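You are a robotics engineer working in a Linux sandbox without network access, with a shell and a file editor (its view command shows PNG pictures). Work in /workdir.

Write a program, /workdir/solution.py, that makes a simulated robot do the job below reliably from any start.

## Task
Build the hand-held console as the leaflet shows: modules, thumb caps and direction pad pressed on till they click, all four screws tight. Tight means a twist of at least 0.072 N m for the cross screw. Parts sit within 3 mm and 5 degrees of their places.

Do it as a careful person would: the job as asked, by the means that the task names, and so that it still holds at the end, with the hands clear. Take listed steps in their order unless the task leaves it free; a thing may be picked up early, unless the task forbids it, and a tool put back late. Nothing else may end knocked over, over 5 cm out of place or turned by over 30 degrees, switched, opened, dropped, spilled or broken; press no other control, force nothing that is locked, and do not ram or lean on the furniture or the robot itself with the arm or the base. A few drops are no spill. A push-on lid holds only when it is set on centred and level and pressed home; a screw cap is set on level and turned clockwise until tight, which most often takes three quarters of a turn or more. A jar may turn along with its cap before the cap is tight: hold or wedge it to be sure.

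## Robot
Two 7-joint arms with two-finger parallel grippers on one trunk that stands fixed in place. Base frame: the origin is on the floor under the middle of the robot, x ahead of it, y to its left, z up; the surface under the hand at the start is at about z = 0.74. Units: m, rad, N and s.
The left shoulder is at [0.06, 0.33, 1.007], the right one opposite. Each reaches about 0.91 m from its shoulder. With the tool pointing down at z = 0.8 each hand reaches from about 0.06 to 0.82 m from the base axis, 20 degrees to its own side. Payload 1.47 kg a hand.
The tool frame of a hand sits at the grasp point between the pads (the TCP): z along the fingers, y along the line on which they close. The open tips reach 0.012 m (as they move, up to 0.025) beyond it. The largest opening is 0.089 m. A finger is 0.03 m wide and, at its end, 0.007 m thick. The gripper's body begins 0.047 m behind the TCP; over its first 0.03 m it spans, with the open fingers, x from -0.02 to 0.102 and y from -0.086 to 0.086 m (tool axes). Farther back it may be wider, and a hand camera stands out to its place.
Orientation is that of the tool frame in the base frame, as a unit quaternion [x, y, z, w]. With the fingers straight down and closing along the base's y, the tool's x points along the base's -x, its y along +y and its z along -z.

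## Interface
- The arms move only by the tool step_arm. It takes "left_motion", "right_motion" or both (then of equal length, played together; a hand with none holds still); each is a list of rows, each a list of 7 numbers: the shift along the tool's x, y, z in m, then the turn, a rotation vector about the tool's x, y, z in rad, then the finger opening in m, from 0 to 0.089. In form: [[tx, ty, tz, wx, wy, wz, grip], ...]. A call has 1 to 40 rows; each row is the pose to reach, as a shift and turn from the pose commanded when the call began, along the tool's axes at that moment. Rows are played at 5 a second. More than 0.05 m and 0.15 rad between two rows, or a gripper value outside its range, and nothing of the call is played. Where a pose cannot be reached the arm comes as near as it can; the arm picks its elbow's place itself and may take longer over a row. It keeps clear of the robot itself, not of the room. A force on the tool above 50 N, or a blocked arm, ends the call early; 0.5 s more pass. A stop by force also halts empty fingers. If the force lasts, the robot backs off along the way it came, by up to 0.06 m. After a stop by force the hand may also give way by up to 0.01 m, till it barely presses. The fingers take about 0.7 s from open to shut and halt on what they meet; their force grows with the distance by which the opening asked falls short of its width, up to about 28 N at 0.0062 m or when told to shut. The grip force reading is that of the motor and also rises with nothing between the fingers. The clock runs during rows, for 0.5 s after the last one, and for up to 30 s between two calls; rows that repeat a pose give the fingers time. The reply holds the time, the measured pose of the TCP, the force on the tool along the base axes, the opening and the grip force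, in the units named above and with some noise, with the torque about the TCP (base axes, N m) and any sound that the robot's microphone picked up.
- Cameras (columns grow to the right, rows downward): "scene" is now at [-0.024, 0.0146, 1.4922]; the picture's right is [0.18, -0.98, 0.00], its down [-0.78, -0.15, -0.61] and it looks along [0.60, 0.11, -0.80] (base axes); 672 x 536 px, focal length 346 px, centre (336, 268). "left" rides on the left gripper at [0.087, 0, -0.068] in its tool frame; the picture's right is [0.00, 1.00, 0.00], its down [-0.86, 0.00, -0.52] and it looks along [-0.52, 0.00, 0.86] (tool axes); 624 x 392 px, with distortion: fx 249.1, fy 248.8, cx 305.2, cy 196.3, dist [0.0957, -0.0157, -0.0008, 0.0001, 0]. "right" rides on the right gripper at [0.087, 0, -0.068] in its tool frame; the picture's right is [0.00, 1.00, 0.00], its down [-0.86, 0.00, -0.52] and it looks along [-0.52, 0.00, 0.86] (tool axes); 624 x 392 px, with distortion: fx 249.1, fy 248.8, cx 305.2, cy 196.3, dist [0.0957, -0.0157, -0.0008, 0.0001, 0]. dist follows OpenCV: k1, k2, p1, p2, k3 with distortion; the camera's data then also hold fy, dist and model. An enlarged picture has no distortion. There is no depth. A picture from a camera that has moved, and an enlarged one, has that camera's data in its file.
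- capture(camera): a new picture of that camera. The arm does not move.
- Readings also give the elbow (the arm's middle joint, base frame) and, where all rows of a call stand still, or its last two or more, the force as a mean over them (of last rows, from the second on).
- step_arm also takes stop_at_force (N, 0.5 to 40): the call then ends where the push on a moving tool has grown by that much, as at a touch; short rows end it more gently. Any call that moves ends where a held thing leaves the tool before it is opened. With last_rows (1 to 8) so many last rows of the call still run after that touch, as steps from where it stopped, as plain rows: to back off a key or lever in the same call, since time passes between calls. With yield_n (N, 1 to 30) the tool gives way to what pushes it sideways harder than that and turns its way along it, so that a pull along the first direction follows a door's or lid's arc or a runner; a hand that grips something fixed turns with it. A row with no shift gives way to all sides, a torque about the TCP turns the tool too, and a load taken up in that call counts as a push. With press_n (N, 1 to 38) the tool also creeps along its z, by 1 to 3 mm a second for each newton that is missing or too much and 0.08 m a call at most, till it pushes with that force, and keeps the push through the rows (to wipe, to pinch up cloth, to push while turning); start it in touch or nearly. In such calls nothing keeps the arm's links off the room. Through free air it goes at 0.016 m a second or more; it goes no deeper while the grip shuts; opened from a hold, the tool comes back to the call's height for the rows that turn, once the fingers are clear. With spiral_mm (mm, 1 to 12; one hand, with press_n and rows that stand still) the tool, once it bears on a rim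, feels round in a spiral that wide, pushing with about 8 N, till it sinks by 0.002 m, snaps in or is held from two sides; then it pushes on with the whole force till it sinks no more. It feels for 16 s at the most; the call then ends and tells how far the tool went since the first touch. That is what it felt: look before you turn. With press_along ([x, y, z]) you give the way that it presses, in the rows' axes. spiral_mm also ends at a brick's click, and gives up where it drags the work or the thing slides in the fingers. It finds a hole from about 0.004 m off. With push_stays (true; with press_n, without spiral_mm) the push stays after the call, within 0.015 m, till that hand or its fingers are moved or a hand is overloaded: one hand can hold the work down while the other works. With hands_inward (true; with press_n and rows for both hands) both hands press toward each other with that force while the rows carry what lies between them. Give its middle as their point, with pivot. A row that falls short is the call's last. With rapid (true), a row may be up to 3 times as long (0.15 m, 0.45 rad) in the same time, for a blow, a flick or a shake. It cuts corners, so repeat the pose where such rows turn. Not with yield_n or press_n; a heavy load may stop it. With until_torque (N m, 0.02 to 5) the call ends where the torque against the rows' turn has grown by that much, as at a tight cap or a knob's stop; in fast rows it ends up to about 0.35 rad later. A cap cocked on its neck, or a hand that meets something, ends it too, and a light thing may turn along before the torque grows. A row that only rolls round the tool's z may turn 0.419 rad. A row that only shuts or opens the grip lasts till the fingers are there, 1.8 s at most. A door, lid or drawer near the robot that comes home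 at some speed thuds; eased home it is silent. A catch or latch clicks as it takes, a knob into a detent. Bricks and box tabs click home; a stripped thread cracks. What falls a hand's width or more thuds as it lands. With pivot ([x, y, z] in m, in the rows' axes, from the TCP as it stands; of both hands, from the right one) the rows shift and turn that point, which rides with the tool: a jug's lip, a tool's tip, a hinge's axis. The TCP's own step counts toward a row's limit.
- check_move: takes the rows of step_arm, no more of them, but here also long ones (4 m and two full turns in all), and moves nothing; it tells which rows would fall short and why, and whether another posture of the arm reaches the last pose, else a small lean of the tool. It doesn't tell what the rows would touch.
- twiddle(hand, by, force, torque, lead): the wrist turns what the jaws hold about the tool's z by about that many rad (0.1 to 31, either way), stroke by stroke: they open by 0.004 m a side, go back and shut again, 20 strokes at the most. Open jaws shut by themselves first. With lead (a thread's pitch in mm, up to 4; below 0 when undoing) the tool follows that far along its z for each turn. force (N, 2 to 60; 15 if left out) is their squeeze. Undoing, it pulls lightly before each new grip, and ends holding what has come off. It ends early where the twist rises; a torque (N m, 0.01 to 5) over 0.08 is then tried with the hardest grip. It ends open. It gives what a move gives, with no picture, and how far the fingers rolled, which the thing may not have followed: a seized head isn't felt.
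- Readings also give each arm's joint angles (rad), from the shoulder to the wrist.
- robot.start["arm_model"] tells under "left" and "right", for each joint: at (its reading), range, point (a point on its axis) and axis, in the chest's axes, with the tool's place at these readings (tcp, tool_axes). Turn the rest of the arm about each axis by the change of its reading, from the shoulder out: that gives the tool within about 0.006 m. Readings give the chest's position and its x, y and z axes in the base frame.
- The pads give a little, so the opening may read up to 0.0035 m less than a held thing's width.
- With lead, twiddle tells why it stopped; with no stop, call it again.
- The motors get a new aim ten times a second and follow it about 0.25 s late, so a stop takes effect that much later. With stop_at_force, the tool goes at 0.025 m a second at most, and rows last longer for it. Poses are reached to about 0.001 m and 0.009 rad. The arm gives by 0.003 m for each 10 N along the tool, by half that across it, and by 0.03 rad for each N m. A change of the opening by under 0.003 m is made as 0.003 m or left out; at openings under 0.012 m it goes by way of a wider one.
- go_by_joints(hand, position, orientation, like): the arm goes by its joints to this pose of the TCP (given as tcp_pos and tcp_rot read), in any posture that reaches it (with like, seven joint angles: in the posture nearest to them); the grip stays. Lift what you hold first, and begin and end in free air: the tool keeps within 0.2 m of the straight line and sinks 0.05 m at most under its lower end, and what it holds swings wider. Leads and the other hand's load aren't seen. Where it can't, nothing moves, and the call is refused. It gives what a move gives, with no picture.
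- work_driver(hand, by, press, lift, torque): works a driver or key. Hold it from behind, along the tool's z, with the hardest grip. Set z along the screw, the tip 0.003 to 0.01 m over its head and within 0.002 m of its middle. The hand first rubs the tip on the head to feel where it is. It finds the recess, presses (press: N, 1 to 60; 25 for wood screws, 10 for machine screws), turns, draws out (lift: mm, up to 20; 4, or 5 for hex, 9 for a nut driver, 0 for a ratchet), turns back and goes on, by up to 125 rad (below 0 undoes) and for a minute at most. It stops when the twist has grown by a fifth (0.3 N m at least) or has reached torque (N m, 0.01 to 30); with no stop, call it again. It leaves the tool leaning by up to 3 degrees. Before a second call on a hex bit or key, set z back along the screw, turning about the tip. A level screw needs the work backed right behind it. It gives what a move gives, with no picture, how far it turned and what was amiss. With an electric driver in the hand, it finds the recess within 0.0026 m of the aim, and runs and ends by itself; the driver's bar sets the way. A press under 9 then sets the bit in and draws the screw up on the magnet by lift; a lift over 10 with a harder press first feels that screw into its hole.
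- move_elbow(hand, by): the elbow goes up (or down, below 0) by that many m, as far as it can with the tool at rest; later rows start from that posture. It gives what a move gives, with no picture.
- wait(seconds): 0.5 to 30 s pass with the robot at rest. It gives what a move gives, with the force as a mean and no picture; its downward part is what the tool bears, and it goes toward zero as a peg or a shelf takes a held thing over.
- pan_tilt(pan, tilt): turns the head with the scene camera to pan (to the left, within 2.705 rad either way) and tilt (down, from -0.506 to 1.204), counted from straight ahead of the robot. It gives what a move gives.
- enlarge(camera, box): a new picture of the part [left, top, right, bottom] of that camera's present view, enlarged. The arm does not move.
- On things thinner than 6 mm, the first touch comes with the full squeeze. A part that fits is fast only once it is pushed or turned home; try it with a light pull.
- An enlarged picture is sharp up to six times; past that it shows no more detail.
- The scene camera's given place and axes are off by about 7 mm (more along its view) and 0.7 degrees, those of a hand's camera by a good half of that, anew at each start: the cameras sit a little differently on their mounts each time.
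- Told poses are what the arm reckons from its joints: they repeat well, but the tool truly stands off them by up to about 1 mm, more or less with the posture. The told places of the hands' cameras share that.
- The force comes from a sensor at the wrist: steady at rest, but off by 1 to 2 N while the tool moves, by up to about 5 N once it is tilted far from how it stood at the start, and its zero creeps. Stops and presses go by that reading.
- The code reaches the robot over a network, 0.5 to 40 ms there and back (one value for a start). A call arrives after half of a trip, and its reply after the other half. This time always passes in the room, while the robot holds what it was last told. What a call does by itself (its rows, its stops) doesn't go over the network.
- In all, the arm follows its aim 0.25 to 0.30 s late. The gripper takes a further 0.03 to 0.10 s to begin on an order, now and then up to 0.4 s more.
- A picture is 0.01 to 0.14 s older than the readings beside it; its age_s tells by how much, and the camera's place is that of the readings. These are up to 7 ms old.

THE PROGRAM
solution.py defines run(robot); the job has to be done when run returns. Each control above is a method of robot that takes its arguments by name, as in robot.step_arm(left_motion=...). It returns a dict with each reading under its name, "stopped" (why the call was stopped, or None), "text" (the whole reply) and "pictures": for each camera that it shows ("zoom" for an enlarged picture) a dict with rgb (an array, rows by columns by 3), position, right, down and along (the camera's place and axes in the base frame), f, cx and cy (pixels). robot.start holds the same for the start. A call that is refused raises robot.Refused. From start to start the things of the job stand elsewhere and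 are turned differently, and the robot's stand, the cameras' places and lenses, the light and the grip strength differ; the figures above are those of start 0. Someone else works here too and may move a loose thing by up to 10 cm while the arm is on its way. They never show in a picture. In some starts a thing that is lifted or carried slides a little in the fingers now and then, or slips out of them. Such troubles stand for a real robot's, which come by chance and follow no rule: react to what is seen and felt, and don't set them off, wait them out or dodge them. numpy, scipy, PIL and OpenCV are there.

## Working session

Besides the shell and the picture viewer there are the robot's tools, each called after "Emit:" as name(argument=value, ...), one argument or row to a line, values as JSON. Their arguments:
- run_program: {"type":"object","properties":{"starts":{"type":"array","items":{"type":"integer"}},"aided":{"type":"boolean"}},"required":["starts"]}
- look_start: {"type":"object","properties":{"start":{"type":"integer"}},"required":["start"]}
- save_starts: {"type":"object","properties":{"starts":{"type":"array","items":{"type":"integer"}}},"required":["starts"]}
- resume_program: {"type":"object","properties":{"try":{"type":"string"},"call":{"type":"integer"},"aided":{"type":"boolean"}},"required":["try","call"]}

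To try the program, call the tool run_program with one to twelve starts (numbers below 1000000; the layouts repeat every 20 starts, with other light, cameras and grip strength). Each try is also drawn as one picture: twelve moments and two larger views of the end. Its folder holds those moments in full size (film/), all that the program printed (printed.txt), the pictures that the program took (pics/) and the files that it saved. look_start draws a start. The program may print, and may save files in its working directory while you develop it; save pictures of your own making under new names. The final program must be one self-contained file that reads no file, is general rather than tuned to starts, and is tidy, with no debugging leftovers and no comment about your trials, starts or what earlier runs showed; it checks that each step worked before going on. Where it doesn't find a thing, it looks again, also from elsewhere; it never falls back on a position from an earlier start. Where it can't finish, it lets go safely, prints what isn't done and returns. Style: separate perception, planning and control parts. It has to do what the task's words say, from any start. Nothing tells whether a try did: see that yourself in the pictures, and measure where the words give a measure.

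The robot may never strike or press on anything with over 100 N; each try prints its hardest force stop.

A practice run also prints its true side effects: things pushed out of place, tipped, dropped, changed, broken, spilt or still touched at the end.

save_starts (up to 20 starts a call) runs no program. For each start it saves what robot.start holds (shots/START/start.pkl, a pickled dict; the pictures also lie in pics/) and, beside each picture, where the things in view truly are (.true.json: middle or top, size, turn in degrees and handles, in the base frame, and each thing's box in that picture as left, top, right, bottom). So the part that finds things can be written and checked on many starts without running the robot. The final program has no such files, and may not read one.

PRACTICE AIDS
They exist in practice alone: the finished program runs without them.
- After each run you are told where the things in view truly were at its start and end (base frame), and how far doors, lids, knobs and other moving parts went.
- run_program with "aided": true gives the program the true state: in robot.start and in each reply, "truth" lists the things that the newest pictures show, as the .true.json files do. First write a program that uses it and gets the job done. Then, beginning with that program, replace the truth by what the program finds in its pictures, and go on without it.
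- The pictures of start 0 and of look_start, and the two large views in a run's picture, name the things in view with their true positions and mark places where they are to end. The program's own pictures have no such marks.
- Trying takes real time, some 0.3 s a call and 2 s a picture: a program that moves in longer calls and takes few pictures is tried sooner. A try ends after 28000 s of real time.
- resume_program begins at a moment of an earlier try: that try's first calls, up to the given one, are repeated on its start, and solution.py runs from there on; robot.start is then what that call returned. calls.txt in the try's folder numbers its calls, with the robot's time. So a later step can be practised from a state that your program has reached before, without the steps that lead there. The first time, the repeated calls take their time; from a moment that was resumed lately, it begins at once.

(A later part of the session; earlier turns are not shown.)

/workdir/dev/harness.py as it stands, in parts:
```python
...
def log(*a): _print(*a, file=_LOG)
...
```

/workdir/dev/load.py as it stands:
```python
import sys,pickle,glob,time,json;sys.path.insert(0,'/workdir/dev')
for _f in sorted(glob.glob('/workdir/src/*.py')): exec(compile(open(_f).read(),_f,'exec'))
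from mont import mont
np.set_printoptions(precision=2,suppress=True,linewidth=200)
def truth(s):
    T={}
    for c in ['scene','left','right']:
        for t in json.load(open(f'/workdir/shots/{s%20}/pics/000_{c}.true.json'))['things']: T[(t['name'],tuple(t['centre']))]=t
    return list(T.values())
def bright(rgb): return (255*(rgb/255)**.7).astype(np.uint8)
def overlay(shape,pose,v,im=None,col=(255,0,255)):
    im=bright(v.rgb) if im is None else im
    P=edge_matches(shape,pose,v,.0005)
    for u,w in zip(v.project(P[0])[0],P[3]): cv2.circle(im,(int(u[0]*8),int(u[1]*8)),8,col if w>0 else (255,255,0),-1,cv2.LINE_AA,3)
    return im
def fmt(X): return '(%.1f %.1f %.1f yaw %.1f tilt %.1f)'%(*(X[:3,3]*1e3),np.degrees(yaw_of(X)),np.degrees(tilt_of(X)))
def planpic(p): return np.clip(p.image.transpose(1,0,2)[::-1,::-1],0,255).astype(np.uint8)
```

```bash
cd /workdir; cat > lg <<'E'
#!/bin/bash
# lg RUN [pattern-from] [n] : brief log without robot calls
f=$(ls -d runs/$1*)/log.txt
grep -v '^  #' $f | grep -v '^> \(offer\|lower\|candidates\|fetch\|take_from\)' | sed 's/ tilt 0.0//; s/  */ /g' | awk -v p="${2:-.}" '$0~p{f=1} f' | head -${3:-60} | cut -c1-${4:-170}
E
chmod +x lg; ./lg 033 . 95
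```

```text
> look_over_bench [229s]
TASK 9 fit the screw
> install screw [237s]
> find screw [237s]
> inspect screw (279.6 490.0 740.0 yaw 0.0) [237s]
 recognise screw [482, 483] (257.9 511.7 739.9 yaw -19.0) q0.01 s0 rating 0.01 moved 
> inspect screw (358.8 599.2 740.0 yaw 0.0) [241s]
 recognise screw [485, 486] (382.6 580.0 739.9 yaw -141.8) q0.00 s0 rating 0.00 moved 
> inspect screw (654.0 -183.2 740.0 yaw 0.0) [245s]
 recognise screw [490, 491] (655.3 -177.4 739.7 yaw -7.1) q0.33 s42 rating 0.33 moved 
 best_turn screw [492] (655.3 -177.3 739.9 yaw -8.3) q0.31 s20 rating 0.31 moved [ 0.01 0.06 0.16 0. 0. -22.02]
> look_over_bench [250s]
> inspect screw (363.6 582.4 740.0 yaw 0.0) [258s]
 recognise screw [506, 507] (375.1 566.4 739.9 yaw -60.0) q0.00 s0 rating 0.00 moved 
> inspect screw (604.8 -68.0 740.0 yaw 0.0) [261s]
 recognise screw [510, 511] (610.2 -68.3 739.8 yaw -8.4) q0.35 s44 rating 0.35 moved 
 best_turn screw [512] (610.1 -68.1 739.7 yaw -6.4) q0.34 s21 rating 0.34 moved [-0.13 0.22 -0.05 0. 0. 34.88]
> inspect screw (225.6 377.2 740.0 yaw 0.0) [265s]
 recognise screw [516, 517] (204.2 391.5 739.9 yaw -179.2) q0.23 s14 rating 0.23 moved 
> look_over_bench [269s]
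> inspect screw (741.6 196.0 740.0 yaw 0.0) [275s]
 recognise screw [529, 530] (746.8 197.7 740.5 yaw -50.2) q0.72 s92 rating 0.72 moved 
 best_turn screw [531] (746.7 197.8 740.6 yaw -50.3) q0.74 s47 rating 0.74 moved [-0.02 -0.01 0.13 0. 0. -2.99]
> to_seat way inf 
> look_over_bench [280s]
> to_relay way 2.60 left w9 slant 0.61 to (440.0 108.0 740.0 yaw 60.0)
> pick screw way 2.60 left w9 slant 0.61 to (440.0 108.0 740.0 yaw 60.0) [295s]
 track screw [547] (746.9 197.7 740.7 yaw -50.6) q0.65 s41 moved [ 0.17 0.11 0.11 0. 0. -4.66]
 settle_fit screw [547, 551] (747.1 197.7 740.1 yaw -50.6) q0.58 s72 moved [ 0.08 0.09 -0.66 0. 0. 0.34]
 settle_fit screw [551] (747.2 197.7 740.1 yaw -50.1) q0.55 s34 moved [0.12 0.14 0.01 0. 0. 8.8 ]
> put_down left (440.0 108.0 740.0 yaw 60.0) [307s]
 held_fit screw [561] (439.0 106.3 801.7 yaw 61.1 tilt 0.6) q0.63 s36 moved [ -3.55 -0.35 2.76 6.5 -2.87 -23.11]
> find screw [320s]
> inspect screw (440.1 107.7 735.1 yaw 59.5 tilt 0.4) [320s]
 recognise screw [571, 572] (441.4 108.5 740.4 yaw 59.4) q0.64 s81 rating 0.64 moved 
 best_turn screw [573] (441.4 108.5 740.6 yaw 59.3) q0.64 s40 rating 0.64 moved [-0.01 0.01 0.16 0. 0. -1.92]
> to_seat way 0.47 right w9 slant 0.00 to (527.3 223.9 786.3 yaw 118.5 tilt 71.5)
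> pick screw way 0.47 right w9 slant 0.00 to (527.3 223.9 786.3 yaw 118.5 tilt 71.5) [324s]
 track screw [582] (438.6 110.3 741.0 yaw 60.3) q0.71 s42 moved [ 0.19 3.3 0.4 0. 0. 18.38]
 settle_fit screw [582, 586] (438.4 109.9 739.2 yaw 60.2) q0.64 s68 moved [-0.5 -0.01 -1.76 0. 0. -3.16]
 settle_fit screw [586] (438.5 109.7 739.1 yaw 62.3) q0.70 s34 moved [-0.06 -0.12 -0.12 0. 0. 36.65]
 held_fit screw [595] (540.6 199.7 830.1 yaw 118.2 tilt 70.4) q0.86 s31 moved [ 0.47 0.1 0.22 0.3 -24.67 0.73]
 track front shell [596, 597] (566.4 109.1 754.1 yaw -92.6 tilt 0.2) q0.83 s38 moved [ -1.09 -4.89 0.21 2.23 2.77 -10.51]
 held_fit screw [600] (523.7 225.9 795.8 yaw 118.2 tilt 71.0) q0.81 s29 moved [ 0.16 0.04 0.08 0.45 -8.24 1.37]
 settle_fit front shell [596, 597, 601, 602] (566.4 109.1 754.1 yaw -92.6 tilt 0.2) q0.88 s59 moved [ 0. -0. -0. 0.54 0.3 0.06]
short by 1.02
 track front shell [613, 614, 616, 617] (568.7 110.1 753.1 yaw -91.1 tilt 0.7) q0.79 s120 moved [-1.05 2.25 -1.04 7.55 -8.52 26.59]
 seated_fit screw [613, 614, 616, 617] (525.8 221.5 787.4 yaw 118.9 tilt 2.1) q0.89 s156 moved [-0.77 -0.62 2.11 -4.01 24.96 0.04]
seated screw [-0.77 -0.62 2.11 -4.01 24.96 0.04] 0.89
CHECKPOINT 9 call 617
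TASK 10 fit the screw
> install screw [354s]
> find screw [354s]
> inspect screw (354.0 529.6 740.0 yaw 0.0) [354s]
 recognise screw [623, 624] (379.0 502.8 739.9 yaw -114.3) q0.00 s0 rating 0.00 moved 
> inspect screw (360.0 552.4 740.0 yaw 0.0) [359s]
 recognise screw [626, 627] (383.5 525.8 739.9 yaw -158.2) q0.00 s0 rating 0.00 moved 
> inspect screw (753.6 -39.2 740.0 yaw 0.0) [361s]
 recognise screw [630, 631] (764.7 -34.0 739.8 yaw 101.1) q0.52 s67 rating 0.52 moved 
 best_turn screw [632] (764.7 -34.0 739.7 yaw 100.7) q0.50 s32 rating 0.50 moved [-0.03 -0.01 -0.06 0. 0. -5.99]
> look_over_bench [365s]
> inspect screw (344.4 502.0 740.0 yaw 0.0) [373s]
 recognise screw [648, 649] (352.0 475.5 739.9 yaw -46.6) q0.00 s0 rating 0.00 moved 
> inspect screw (608.4 -222.8 740.0 yaw 0.0) [376s]
 recognise screw [653, 654] (596.1 -226.1 739.4 yaw 125.3) q0.30 s35 rating 0.30 moved 
 best_turn screw [655] (596.1 -226.2 739.4 yaw 125.3) q0.25 s16 rating 0.25 moved [-0.04 -0.01 -0.01 0. 0. 1.23]
> inspect screw (700.8 54.4 740.0 yaw 0.0) [380s]
 recognise screw [657, 658] (703.9 58.9 739.4 yaw -88.5) q0.34 s44 rating 0.34 moved 
 best_turn screw [659] (704.0 59.0 739.5 yaw -87.6) q0.39 s25 rating 0.39 moved [-0.07 0.06 0.04 0. 0. 14.87]
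> look_over_bench [383s]
> inspect screw (300.0 -428.0 740.0 yaw 0.0) [390s]
 recognise screw [673, 674] (276.0 -444.2 739.4 yaw 97.1) q0.14 s8 rating 0.14 moved 
> inspect screw (656.4 311.2 740.0 yaw 0.0) [393s]
 recognise screw [678, 679] (663.5 318.2 740.0 yaw 122.5) q0.19 s25 rating 0.19 moved 
> inspect screw (314.4 -447.2 740.0 yaw 0.0) [397s]
 recognise screw [683, 684] (287.3 -471.5 739.4 yaw -67.1) q0.19 s11 rating 0.19 moved 
> look_over_bench [401s]
> inspect screw (346.8 594.4 740.0 yaw 0.0) [407s]
 recognise screw [695, 696] (373.8 580.1 739.9 yaw -111.8) q0.00 s0 rating 0.00 moved 
> inspect screw (357.6 511.6 740.0 yaw 0.0) [410s]
 recognise screw [698, 699] (369.0 484.9 740.0 yaw -59.7) q0.01 s0 rating 0.01 moved 
> inspect screw (280.8 469.6 740.0 yaw 0.0) [412s]
 recognise screw [701, 702] (258.7 490.2 739.9 yaw -45.9) q0.00 s0 rating 0.00 moved 
> look_over_bench [416s]
setback: no screw is to be seen
> take_stock [423s]
> clear_hands [423s]
> look_over_bench [423s]
> find_console [428s]
 track front shell [726, 727] (571.1 107.8 754.1 yaw -91.8 tilt 0.1) q0.96 s776 moved [ -0.32 2.35 0.99 1.23 -0.6 -12.89]
> install screw [432s]
> find screw [432s]
> inspect screw (283.2 494.8 740.0 yaw 0.0) [432s]
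 recognise screw [730, 731] (261.8 520.7 739.9 yaw 131.3) q0.02 s1 rating 0.02 moved 
> inspect screw (366.0 598.0 740.0 yaw 0.0) [435s]
```

```bash
cd /workdir; python3 dev/fv.py 033 492 512 632 531 573 482 623 673 659
```

```text
(no output)
```

View /workdir/pics/m.png

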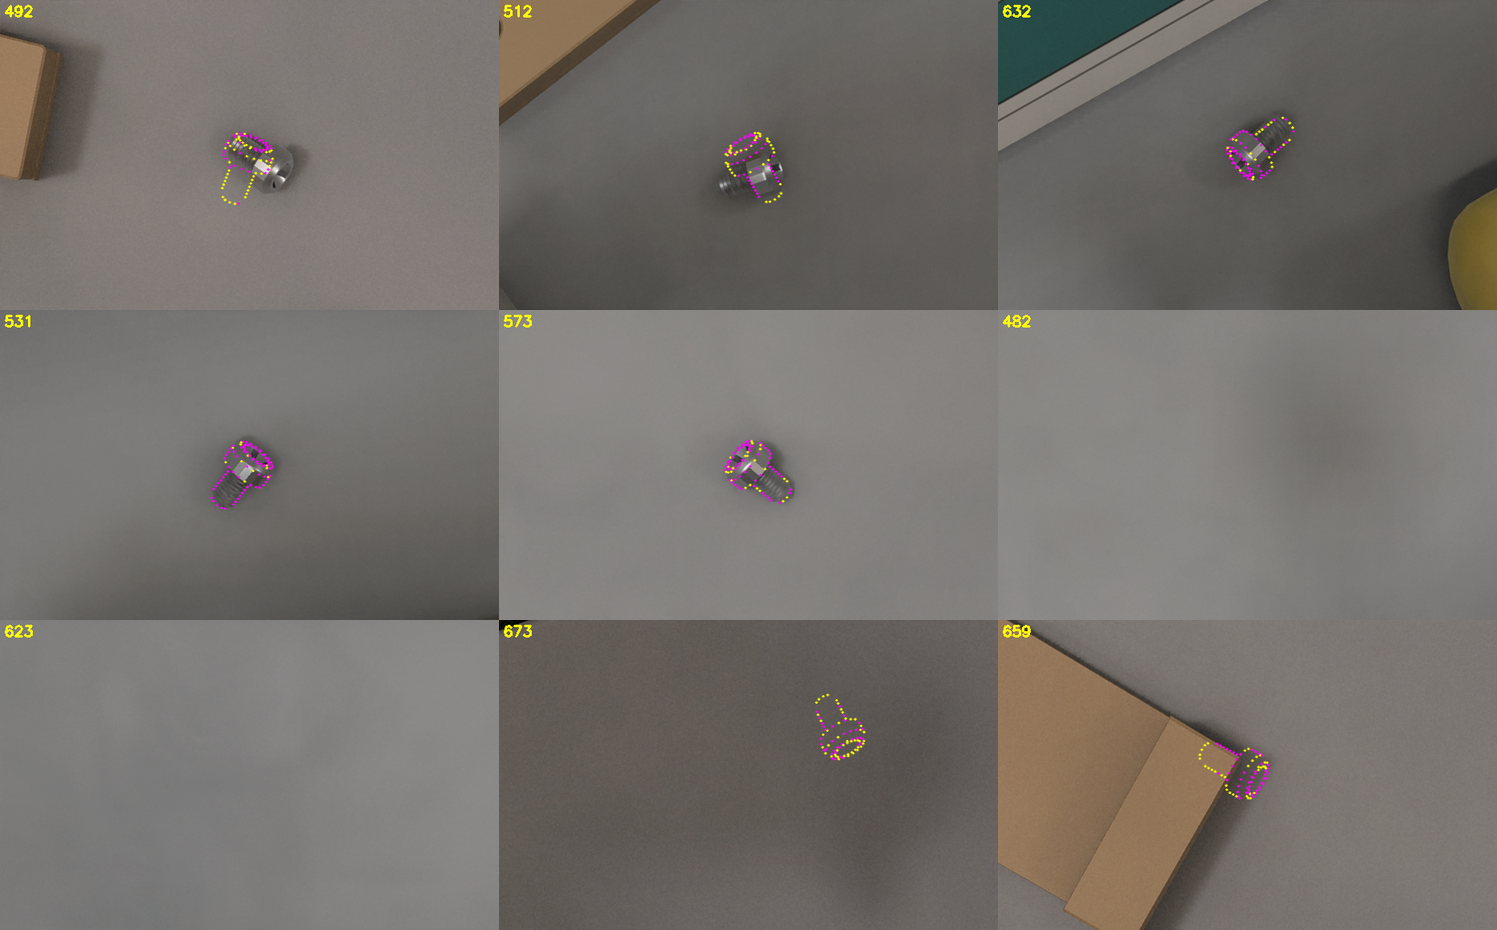

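```bash
cd /workdir; ls; wc -l src/*.py
```

```text
__pycache__
dev
lg
mk
pics
runs
shots
solution.py
src
start0
    99 src/a_geometry.py
   274 src/b_models.py
   245 src/c_vision.py
   290 src/d_survey.py
   440 src/e_planning.py
   262 src/f_control.py
   594 src/g_job.py
  2204 total
```

```bash
cd /workdir; cat src/a_geometry.py src/b_models.py
```

```text
"""Builds the hand-held console of the leaflet with a two-armed robot.

Parts of this file: geometry, part models, perception, planning, control and the job itself.
Lengths are in metres, except in the part models, which are written in millimetres.
"""
import itertools

import cv2
import numpy as np
from scipy.optimize import least_squares
from scipy.spatial.transform import Rotation

# ======================================================================== geometry

MM = 0.001
UP = np.array([0.0, 0.0, 1.0])


def unit(v):
    v = np.asarray(v, float)
    return v / np.maximum(np.linalg.norm(v, axis=-1, keepdims=True), 1e-12)


def wrap(angle, period=2 * np.pi):
    return (angle + period / 2) % period - period / 2


def rotation(axis, angle):
    x, y, z = axis
    k = np.array([[0, -z, y], [z, 0, -x], [-y, x, 0]])
    return np.eye(3) + np.sin(angle) * k + (1 - np.cos(angle)) * (k @ k)


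def frame(rot=None, pos=(0, 0, 0)):
    t = np.eye(4)
    t[:3, :3] = np.eye(3) if rot is None else rot
    t[:3, 3] = pos
    return t


def shift(x=0.0, y=0.0, z=0.0):
    return frame(None, (x, y, z))


def turn_x(angle):
    return frame(rotation((1, 0, 0), angle))


def turn_y(angle):
    return frame(rotation((0, 1, 0), angle))


def turn_z(angle):
    return frame(rotation((0, 0, 1), angle))


def flat(x, y, z, yaw):
    return shift(x, y, z) @ turn_z(yaw)


def twist(six):
    """The frame given by a shift and a rotation vector."""
    return frame(Rotation.from_rotvec(six[3:]).as_matrix(), six[:3])


def untwist(t):
    return np.r_[t[:3, 3], Rotation.from_matrix(t[:3, :3]).as_rotvec()]


def inverse(t):
    return frame(t[:3, :3].T, -t[:3, :3].T @ t[:3, 3])


def apply(t, points):
    return np.asarray(points, float) @ t[:3, :3].T + t[:3, 3]


def yaw_of(t):
    return float(np.arctan2(t[1, 0], t[0, 0]))


def tilt_of(t):
    return float(np.arccos(np.clip(t[2, 2], -1, 1)))


def levelled(t):
    return flat(*t[:3, 3], yaw_of(t))


def spun(pose, toward):
    """The pose turned about its own z until its x points as near as can be along the given direction."""
    x, y, _ = np.asarray(toward) @ pose[:3, :3]
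    return pose @ turn_z(np.arctan2(y, x))


def apart(a, b):
    """Distance between two frames in the plane of the bench."""
    return float(np.linalg.norm(a[:2, 3] - b[:2, 3]))


# ======================================================================== part models
# A part's frame has its origin in the middle of its underside. In the finished console x points to
# the player's right and y away from the player.

ALWAYS, OUTWARD, INWARD = 0, 1, -1


def outline_line(a, b, z, seen=ALWAYS, weight=1.0):
    """Points on a level edge from a to b, whose outside lies to the right."""
    a, b = np.array(a, float), np.array(b, float)
    length = np.linalg.norm(b - a)
    count = int(np.clip(length / 2.0, 2, 26))
    margin = min(0.25, 1.5 / length)
    along = unit(b - a)
    return [(*(a + s * (b - a)), z, along[1], -along[0], seen, weight)
            for s in np.linspace(margin, 1 - margin, count)]


def outline_polygon(corners, z, seen=ALWAYS, weight=1.0):
    return [point for a, b in zip(corners, corners[1:] + corners[:1])
            for point in outline_line(a, b, z, seen, weight)]


def outline_rect(x, y, length, width, z, seen=ALWAYS, weight=1.0):
    corners = [(x + sx * length / 2, y + sy * width / 2) for sx, sy in ((-1, -1), (1, -1), (1, 1), (-1, 1))]
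    return outline_polygon(corners, z, seen, weight)


def outline_circle(x, y, diameter, z, seen=ALWAYS, weight=1.0, least=10):
    angles = np.linspace(0, 2 * np.pi, int(np.clip(diameter * 1.6, least, 40)), endpoint=False)
    return [(x + diameter / 2 * np.cos(a), y + diameter / 2 * np.sin(a), z, np.cos(a), np.sin(a), seen, weight)
            for a in angles]


def box(x, y, length, width, bottom, top):
    return x, y, length / 2, width / 2, bottom, top, 0


def cylinder(x, y, diameter, bottom, top):
    return x, y, diameter / 2, diameter / 2, bottom, top, 1


def both_sides(make, places):
    return [item for x, y in places for side in (-1, 1) for item in make(side * x, y)]


class Shape:
    """The visible edges and the solid blocks of a part, with what helps to recognise it.

    `body` is the shape that is fitted in free space, and `own` its pose in this one's frame.
    """

    def __init__(self, name, size, edges, solids, period=2 * np.pi, tint=None, rests=(0,)):
        edges = np.array(edges, float)
        self.name = name
        self.size = np.array(size) * MM
        self.radius = float(np.hypot(*self.size[:2]) / 2)
        self.points = edges[:, :3] * MM
        self.normals = np.c_[edges[:, 3:5], np.zeros(len(edges))]
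        self.tangents = np.cross(UP, self.normals)
        self.seen = edges[:, 5]
        self.weights = edges[:, 6]
        self.solids = np.array(solids, float) * ([MM] * 6 + [1])
        self.period = period
        self.tint = tint
        self.rests = np.array(rests) * MM
        self.body, self.own = self, np.eye(4)

    def edges(self, pose, eye):
        """Edge points and their directions in the base frame, and which of them face the eye."""
        points = apply(pose, self.points)
        facing = np.sum(unit(eye - points) * (self.normals @ pose[:3, :3].T), axis=1)
        return points, self.tangents @ pose[:3, :3].T, (self.seen == ALWAYS) | (facing * self.seen > 0.2)


SCREW_HOLES = [(sx * 110.65, sy * 45.65) for sx, sy in ((-1, -1), (1, 1), (1, -1), (-1, 1))]
CORNERS = [(110.65, -45.65), (110.65, 45.65)]
STUDS = [(94, -22), (94, 30), (20, -22), (20, 33)]
BUTTONS = [(86, -8.4), (86, -23.6), (78.4, -16), (93.6, -16)]

BACK = Shape(
    "back shell", (240, 110, 39),
    outline_rect(0, 0, 240.2, 110.1, 14) + outline_rect(0, 0, 234.1, 104.1, 13.8)
    + both_sides(lambda x, y: outline_rect(x, y, 5.2, 5.2, 39.1, weight=2), CORNERS)
    + both_sides(lambda x, y: outline_circle(x, y, 6.85, 13), STUDS)
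    + both_sides(lambda x, y: outline_circle(x, y, 32, 6.6, weight=0.3), [(57.5, -31)])
    + outline_rect(0, 7, 64.6, 40, 7, weight=0.3),
    [box(0, 0, 240, 110, 0, 3), box(0, -53.5, 240, 3, 0, 14), box(0, 53.5, 240, 3, 0, 14),
     box(-118.5, 0, 3, 110, 0, 14), box(118.5, 0, 3, 110, 0, 14)]
    + both_sides(lambda x, y: [box(x, y, 12, 12, 0, 39)], CORNERS)
    + both_sides(lambda x, y: [cylinder(x, y, 7, 0, 13)], STUDS + [(64, 4)]),
    tint="pale")

BOARD = Shape(
    "main board", (204, 64, 32),
    outline_rect(0, 0, 204, 64.1, 1.5)
    + both_sides(lambda x, y: outline_circle(x, y, 4.5, 1.7, weight=2), [(64, 0)])
    + outline_rect(-23.75, 17, 37.2, 4.9, 8.6) + outline_rect(-23.75, -17, 37.2, 4.9, 8.6)
    + outline_rect(33.15, 14, 21.9, 4.9, 8.6) + outline_rect(33.15, -14, 21.9, 4.9, 8.6)
    + outline_rect(7.95, 0, 13.9, 25.8, 11.1)
    + both_sides(lambda x, y: outline_rect(x, y, 15.9, 15.7, 13.6), [(86, 19)])
    + outline_circle(-86, -16, 18.1, 10.1) + outline_circle(-86, -16, 10, 22.1)
    + outline_circle(86, -16, 28.6, 1.7, OUTWARD)
    + [point for x, y in BUTTONS for point in outline_circle(x, y, 8.5, 32.1)],
    [box(0, 0, 204, 64, 0, 1.6), box(7.95, 0, 14, 26, 1.6, 11), cylinder(86, -16, 28.6, 1.6, 28),
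     cylinder(-86, -16, 18, 1.6, 10), cylinder(-86, -16, 10, 1.6, 22)]
    + [box(x, side * y, length, 4.9, 1.6, 8.6) for x, y, length in ((-23.75, 17, 37.2), (33.15, 14, 21.9))
       for side in (-1, 1)]
    + [cylinder(x, y, 8.5, 28, 32) for x, y in BUTTONS]
    + both_sides(lambda x, y: [box(x, y, 16, 16, 1.6, 13.6), cylinder(x, y, 4, 13, 31)], [(86, 19)])
    + both_sides(lambda x, y: [box(x, y, 9, 9, 1.6, 24.5)], [(47.5, 26.5), (47.5, -26.5)]),
    tint="green", rests=(14, 0))

FRONT = Shape(
    "front shell", (240, 110, 28),
    outline_rect(0, 0, 240.2, 109.9, 28) + outline_rect(0, 4, 94.2, 54.1, 28.2)
    + both_sides(lambda x, y: outline_circle(x, y, 31, 28.2), [(86, -12)])
    + both_sides(lambda x, y: outline_circle(x, y, 21.7, 28.2), [(86, 23)])
    + both_sides(lambda x, y: outline_circle(x, y, 5.5, 28.3, weight=2), CORNERS),
    [box(0, -39, 240, 32, 0, 28), box(0, 43, 240, 24, 0, 28), box(-83.5, 0, 73, 110, 0, 28),
     box(83.5, 0, 73, 110, 0, 28)],
    tint="teal")

SCREEN = Shape(
    "screen", (100, 58, 6),
    outline_rect(0, 0, 99.2, 57.4, 6.1) + outline_rect(0, 0, 99.8, 58, 0, OUTWARD, 0.5),
    [box(0, 0, 100, 58, 0, 6)], period=np.pi, tint="dark", rests=(14, 0))

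BATTERY = Shape(
    "battery", (60, 36, 9.4),
    outline_rect(0, 0, 58, 34.8, 9.4) + outline_rect(0, 0, 59.9, 36, 0, OUTWARD, 0.5)
    + outline_line((-21.6, -17), (-21.6, 17), 9.4, weight=0.5),
    [box(0, 0, 60, 36, 0, 9)], tint="yellow")

SPEAKER = Shape(
    "speaker", (28, 28, 8.6),
    outline_circle(0, 0, 27.9, 8.6) + outline_circle(0, 0, 24.8, 8.6, weight=0.5),
    [cylinder(0, 0, 28, 0, 8.6)], period=0, tint="dark")

PROCESSOR = Shape(
    "processor module", (40, 40, 15),
    outline_rect(0, 0, 40, 40, 7.6) + outline_rect(0, -17.6, 10.1, 3.15, 7.7, weight=2)
    + [point for x in (-10, 10) for point in outline_line((x, -10), (x, 10), 14.6)],
    [box(0, 0, 40, 40, 6, 7.6), box(0, 0, 20, 20, 7.6, 14.6)], tint="blue")

AMPLIFIER = Shape(
    "amplifier module", (24, 34, 15),
    outline_rect(0, 0, 24, 34, 7.6) + outline_rect(0, -14.6, 10.1, 3.15, 7.7, weight=2)
    + both_sides(lambda x, y: outline_circle(x, y, 6.9, 14.4), [(4.4, 3)]),
    [box(0, 0, 24, 34, 6, 7.6)] + both_sides(lambda x, y: [cylinder(x, y, 6.9, 7.6, 14.4)], [(4.4, 3)]),
    tint="red")

CAP = Shape(
    "thumb cap", (19, 19, 15),
    outline_circle(0, 0, 19, 15) + outline_circle(0, 0, 14.8, 0, OUTWARD, 0.5),
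    [cylinder(0, 0, 19, 12.5, 15), cylinder(0, 0, 14.8, 0, 13)], period=0, tint="dark")

PAD = Shape(
    "direction pad", (27, 27, 14),
    [point for k in range(4) for a, b, z in (((4.3, -4.3), (13.5, -4.3), 14), ((13.5, -4.3), (13.5, 4.3), 13.4),
                                            ((13.5, 4.3), (4.3, 4.3), 14))
     for point in outline_line(*apply(turn_z(k * np.pi / 2), [(*a, 0), (*b, 0)])[:, :2], z)],
    [box(0, 0, 27, 8.6, 6, 13.6), box(0, 0, 8.6, 27, 6, 13.6), cylinder(0, 0, 16.5, 0, 6)],
    period=np.pi / 2, tint="orange")

LEAFLET_LEAN = np.radians(28)
LEAFLET = Shape(
    "leaflet", (60, 420, 260),
    [point for y in (-210, -105, 0, 105) for point in outline_line((0, y), (0, y + 105), 0)]
    + [(z * np.tan(LEAFLET_LEAN), side * 210, z, 0, side, ALWAYS, 4) for z in (6, 12, 18, 24) for side in (-1, 1)],
    [box(75, 0, 150, 430, 0, 300)])


class Turned(Shape):
    """A round thing about its own z. Its flanks, given as heights and radii, show as outlines from any side."""

    def __init__(self, name, size, rims, flanks, spacing, solids):
        super().__init__(name, size, rims, solids, period=0)
        self.flanks = np.array([(z, r0 + (z - z0) * (r1 - r0) / (z1 - z0), (r1 - r0) / (z1 - z0))
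                                for flank in flanks for (z0, r0), (z1, r1) in zip(flank, flank[1:])
                                for z in np.arange(z0 + min(spacing, z1 - z0) / 2, z1, spacing)]) * [MM, MM, 1]
        self.weights = np.r_[self.weights, np.ones(2 * len(self.flanks))]

    def edges(self, pose, eye):
        points, tangents, visible = super().edges(pose, eye)
        x, y, z = apply(inverse(pose), eye)
        heights, radii, slopes = np.tile(self.flanks, (2, 1)).T
        grazing = (radii + slopes * (z - heights)) / max(np.hypot(x, y), 1e-6)
        angles = np.arctan2(y, x) + np.repeat((-1, 1), len(self.flanks)) * np.arccos(np.clip(grazing, -1, 1))
        outward = np.c_[np.cos(angles), np.sin(angles), np.zeros(len(angles))]
        return (np.r_[points, apply(pose, outward * radii[:, None] + heights[:, None] * UP)],
                np.r_[tangents, unit(UP + slopes[:, None] * outward) @ pose[:3, :3].T],
                np.r_[visible, np.abs(grazing) < 0.95])


class Lying(Shape):
    """A round thing at rest on the bench, seen from above: a level shape whose x runs from its tip to its back."""

    def __init__(self, turned, own, size, solids, tint, marks=()):
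        points, tangents, visible = turned.edges(own, UP)
        visible &= ~hidden(points, UP, turned.solids, own)
        rows = [(*point / MM, *unit(np.cross(tangent, UP))[:2], ALWAYS, 1)
                for point, tangent in zip(points[visible], tangents[visible])]
        rows += [(*apply(own, np.array(mark) * MM) / MM, 1, 0, ALWAYS, 1) for mark in marks]
        super().__init__(turned.name, size, rows, solids, tint=tint)
        self.body, self.own = turned, own


def finger_reach(width):
    """How far the finger tips stand beyond the TCP at this opening."""
    return float(np.sqrt(0.055 ** 2 - (width / 2 - 0.009) ** 2) - 0.030)


def gripper_solids(width):
    """The fingers and their links in the tool frame."""
    half, tip = width / 2 / MM, finger_reach(width) / MM
    solids = [solid for side in (-1, 1) for solid in (
        box(0, side * (half + 3.5), 31, 8, tip - 38, tip + 0.5),
        box(0, side * (half + 10.5), 19, 8, tip - 48, tip - 8.5),
        box(0, side * (half / 2 + 28), 30, half + 50, -50, tip - 42))]
    return np.array(solids, float) * ([MM] * 6 + [1])


def hidden(points, eye, solids, pose, inset=0.4 * MM):
    """Which points lie behind one of the solids, seen from the eye."""
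    local = inverse(pose)
    start = apply(local, points)[:, None]
    ray = apply(local, eye) - start
    ray = np.where(np.abs(ray) < 1e-9, 1e-9, ray)
    centre = np.c_[solids[:, :2], solids[:, 4:6].mean(axis=1)]
    half = np.c_[solids[:, 2:4], (solids[:, 5] - solids[:, 4]) / 2] - inset
    ends = np.sort([(centre - half - start) / ray, (centre + half - start) / ray], axis=0)
    enter, leave = np.maximum(ends[0].max(axis=2), 0), np.minimum(ends[1].min(axis=2), 1)
    offset, level = (start - centre)[..., :2], ray[..., :2]
    nearest = np.clip(-(offset * level).sum(axis=2) / (level ** 2).sum(axis=2), enter, leave)
    through_round = np.linalg.norm(offset + nearest[..., None] * level, axis=2) < half[:, 0]
    return ((enter < leave) & ((solids[:, 6] == 0) | through_round)).any(axis=1)


def clearance(points, solids, pose):
    """The least distance from the points to the solids; below zero inside."""
    local = apply(inverse(pose), points)[:, None]
    side = np.abs(local[..., :2] - solids[:, :2])
    gap_box = side - solids[:, 2:4]
    gap_box = np.linalg.norm(np.maximum(gap_box, 0), axis=2) + np.minimum(gap_box.max(axis=2), 0)
    gap = np.where(solids[:, 6] > 0, np.linalg.norm(side, axis=2) - solids[:, 2], gap_box)
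    rise = np.maximum(local[..., 2] - solids[:, 5], solids[:, 4] - local[..., 2])
    return float((np.hypot(np.maximum(gap, 0), np.maximum(rise, 0)) + np.minimum(np.maximum(gap, rise), 0)).min())


SCREW_TIP, SCREW_TOP = -9.5 * MM, 2.5 * MM
SCREW = Turned(
    "screw", (9, 9, 12),
    outline_circle(0, 0, 8.9, -1.5, OUTWARD, least=20) + outline_circle(0, 0, 8.9, 1.1, OUTWARD, least=20)
    + outline_circle(0, 0, 7.35, 2.5, weight=0.5, least=20) + outline_circle(0, 0, 5.7, 2.5, weight=0.5, least=20)
    + outline_circle(0, 0, 3.4, -9.5, OUTWARD, 0.7),
    [[(-8.4, 2.35), (-2.8, 2.35)], [(-1.55, 4.45), (1.2, 4.45)]], 0.75, [cylinder(0, 0, 8.6, -1.5, 2.2)])
LYING_SCREW = Lying(SCREW, shift(z=4.74 * MM) @ turn_y(np.radians(71.3)), (20, 9, 9), [box(-3.5, 0, 13, 9, 0, 9)],
                    "metal", [(-1.9, y, z) for y in (-1, 1) for z in np.arange(-8, -3, 0.7)])

DRIVER_TIP = -103.3 * MM
BLADE_RIM = outline_circle(0, 0, 6, -87.7, OUTWARD, 3, least=20)
BLADE_FLANKS = [[(-103, 1.2), (-101.5, 2.4), (-99, 2.9), (-88, 2.9)], [(-87, 3), (-6, 3)]]
HANDLE_FLANK = [(0, 10), (1.5, 11.8), (4.5, 13), (9, 13.1), (15, 12.3), (23, 12.5), (30, 13.8), (40, 15.5), (50, 16.2),
                (86, 16.5), (92, 16.2), (96, 15), (99, 12.3), (101, 8.5)]
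DRIVER_SOLIDS = [cylinder(0, 0, 5.6, -98, 0), cylinder(0, 0, 23.6, 2, 36), cylinder(0, 0, 29.5, 38, 93)]
BLADE = Turned("blade", (6, 6, 103), BLADE_RIM, BLADE_FLANKS, 2.5, DRIVER_SOLIDS)
DRIVER = Turned(
    "screwdriver", (33, 33, 205),
    BLADE_RIM + outline_circle(0, 0, 24.6, 23.4, OUTWARD) + outline_circle(0, 0, 32, 85.7, OUTWARD),
    BLADE_FLANKS + [HANDLE_FLANK], 2.5, DRIVER_SOLIDS)
LYING_DRIVER = Lying(DRIVER, shift(z=11.3 * MM) @ turn_y(np.radians(86.3)), (205, 33, 32),
                     [box(-52, 0, 100, 6, 0, 14), box(50, 0, 104, 32, 0, 31)], "yellow")
```

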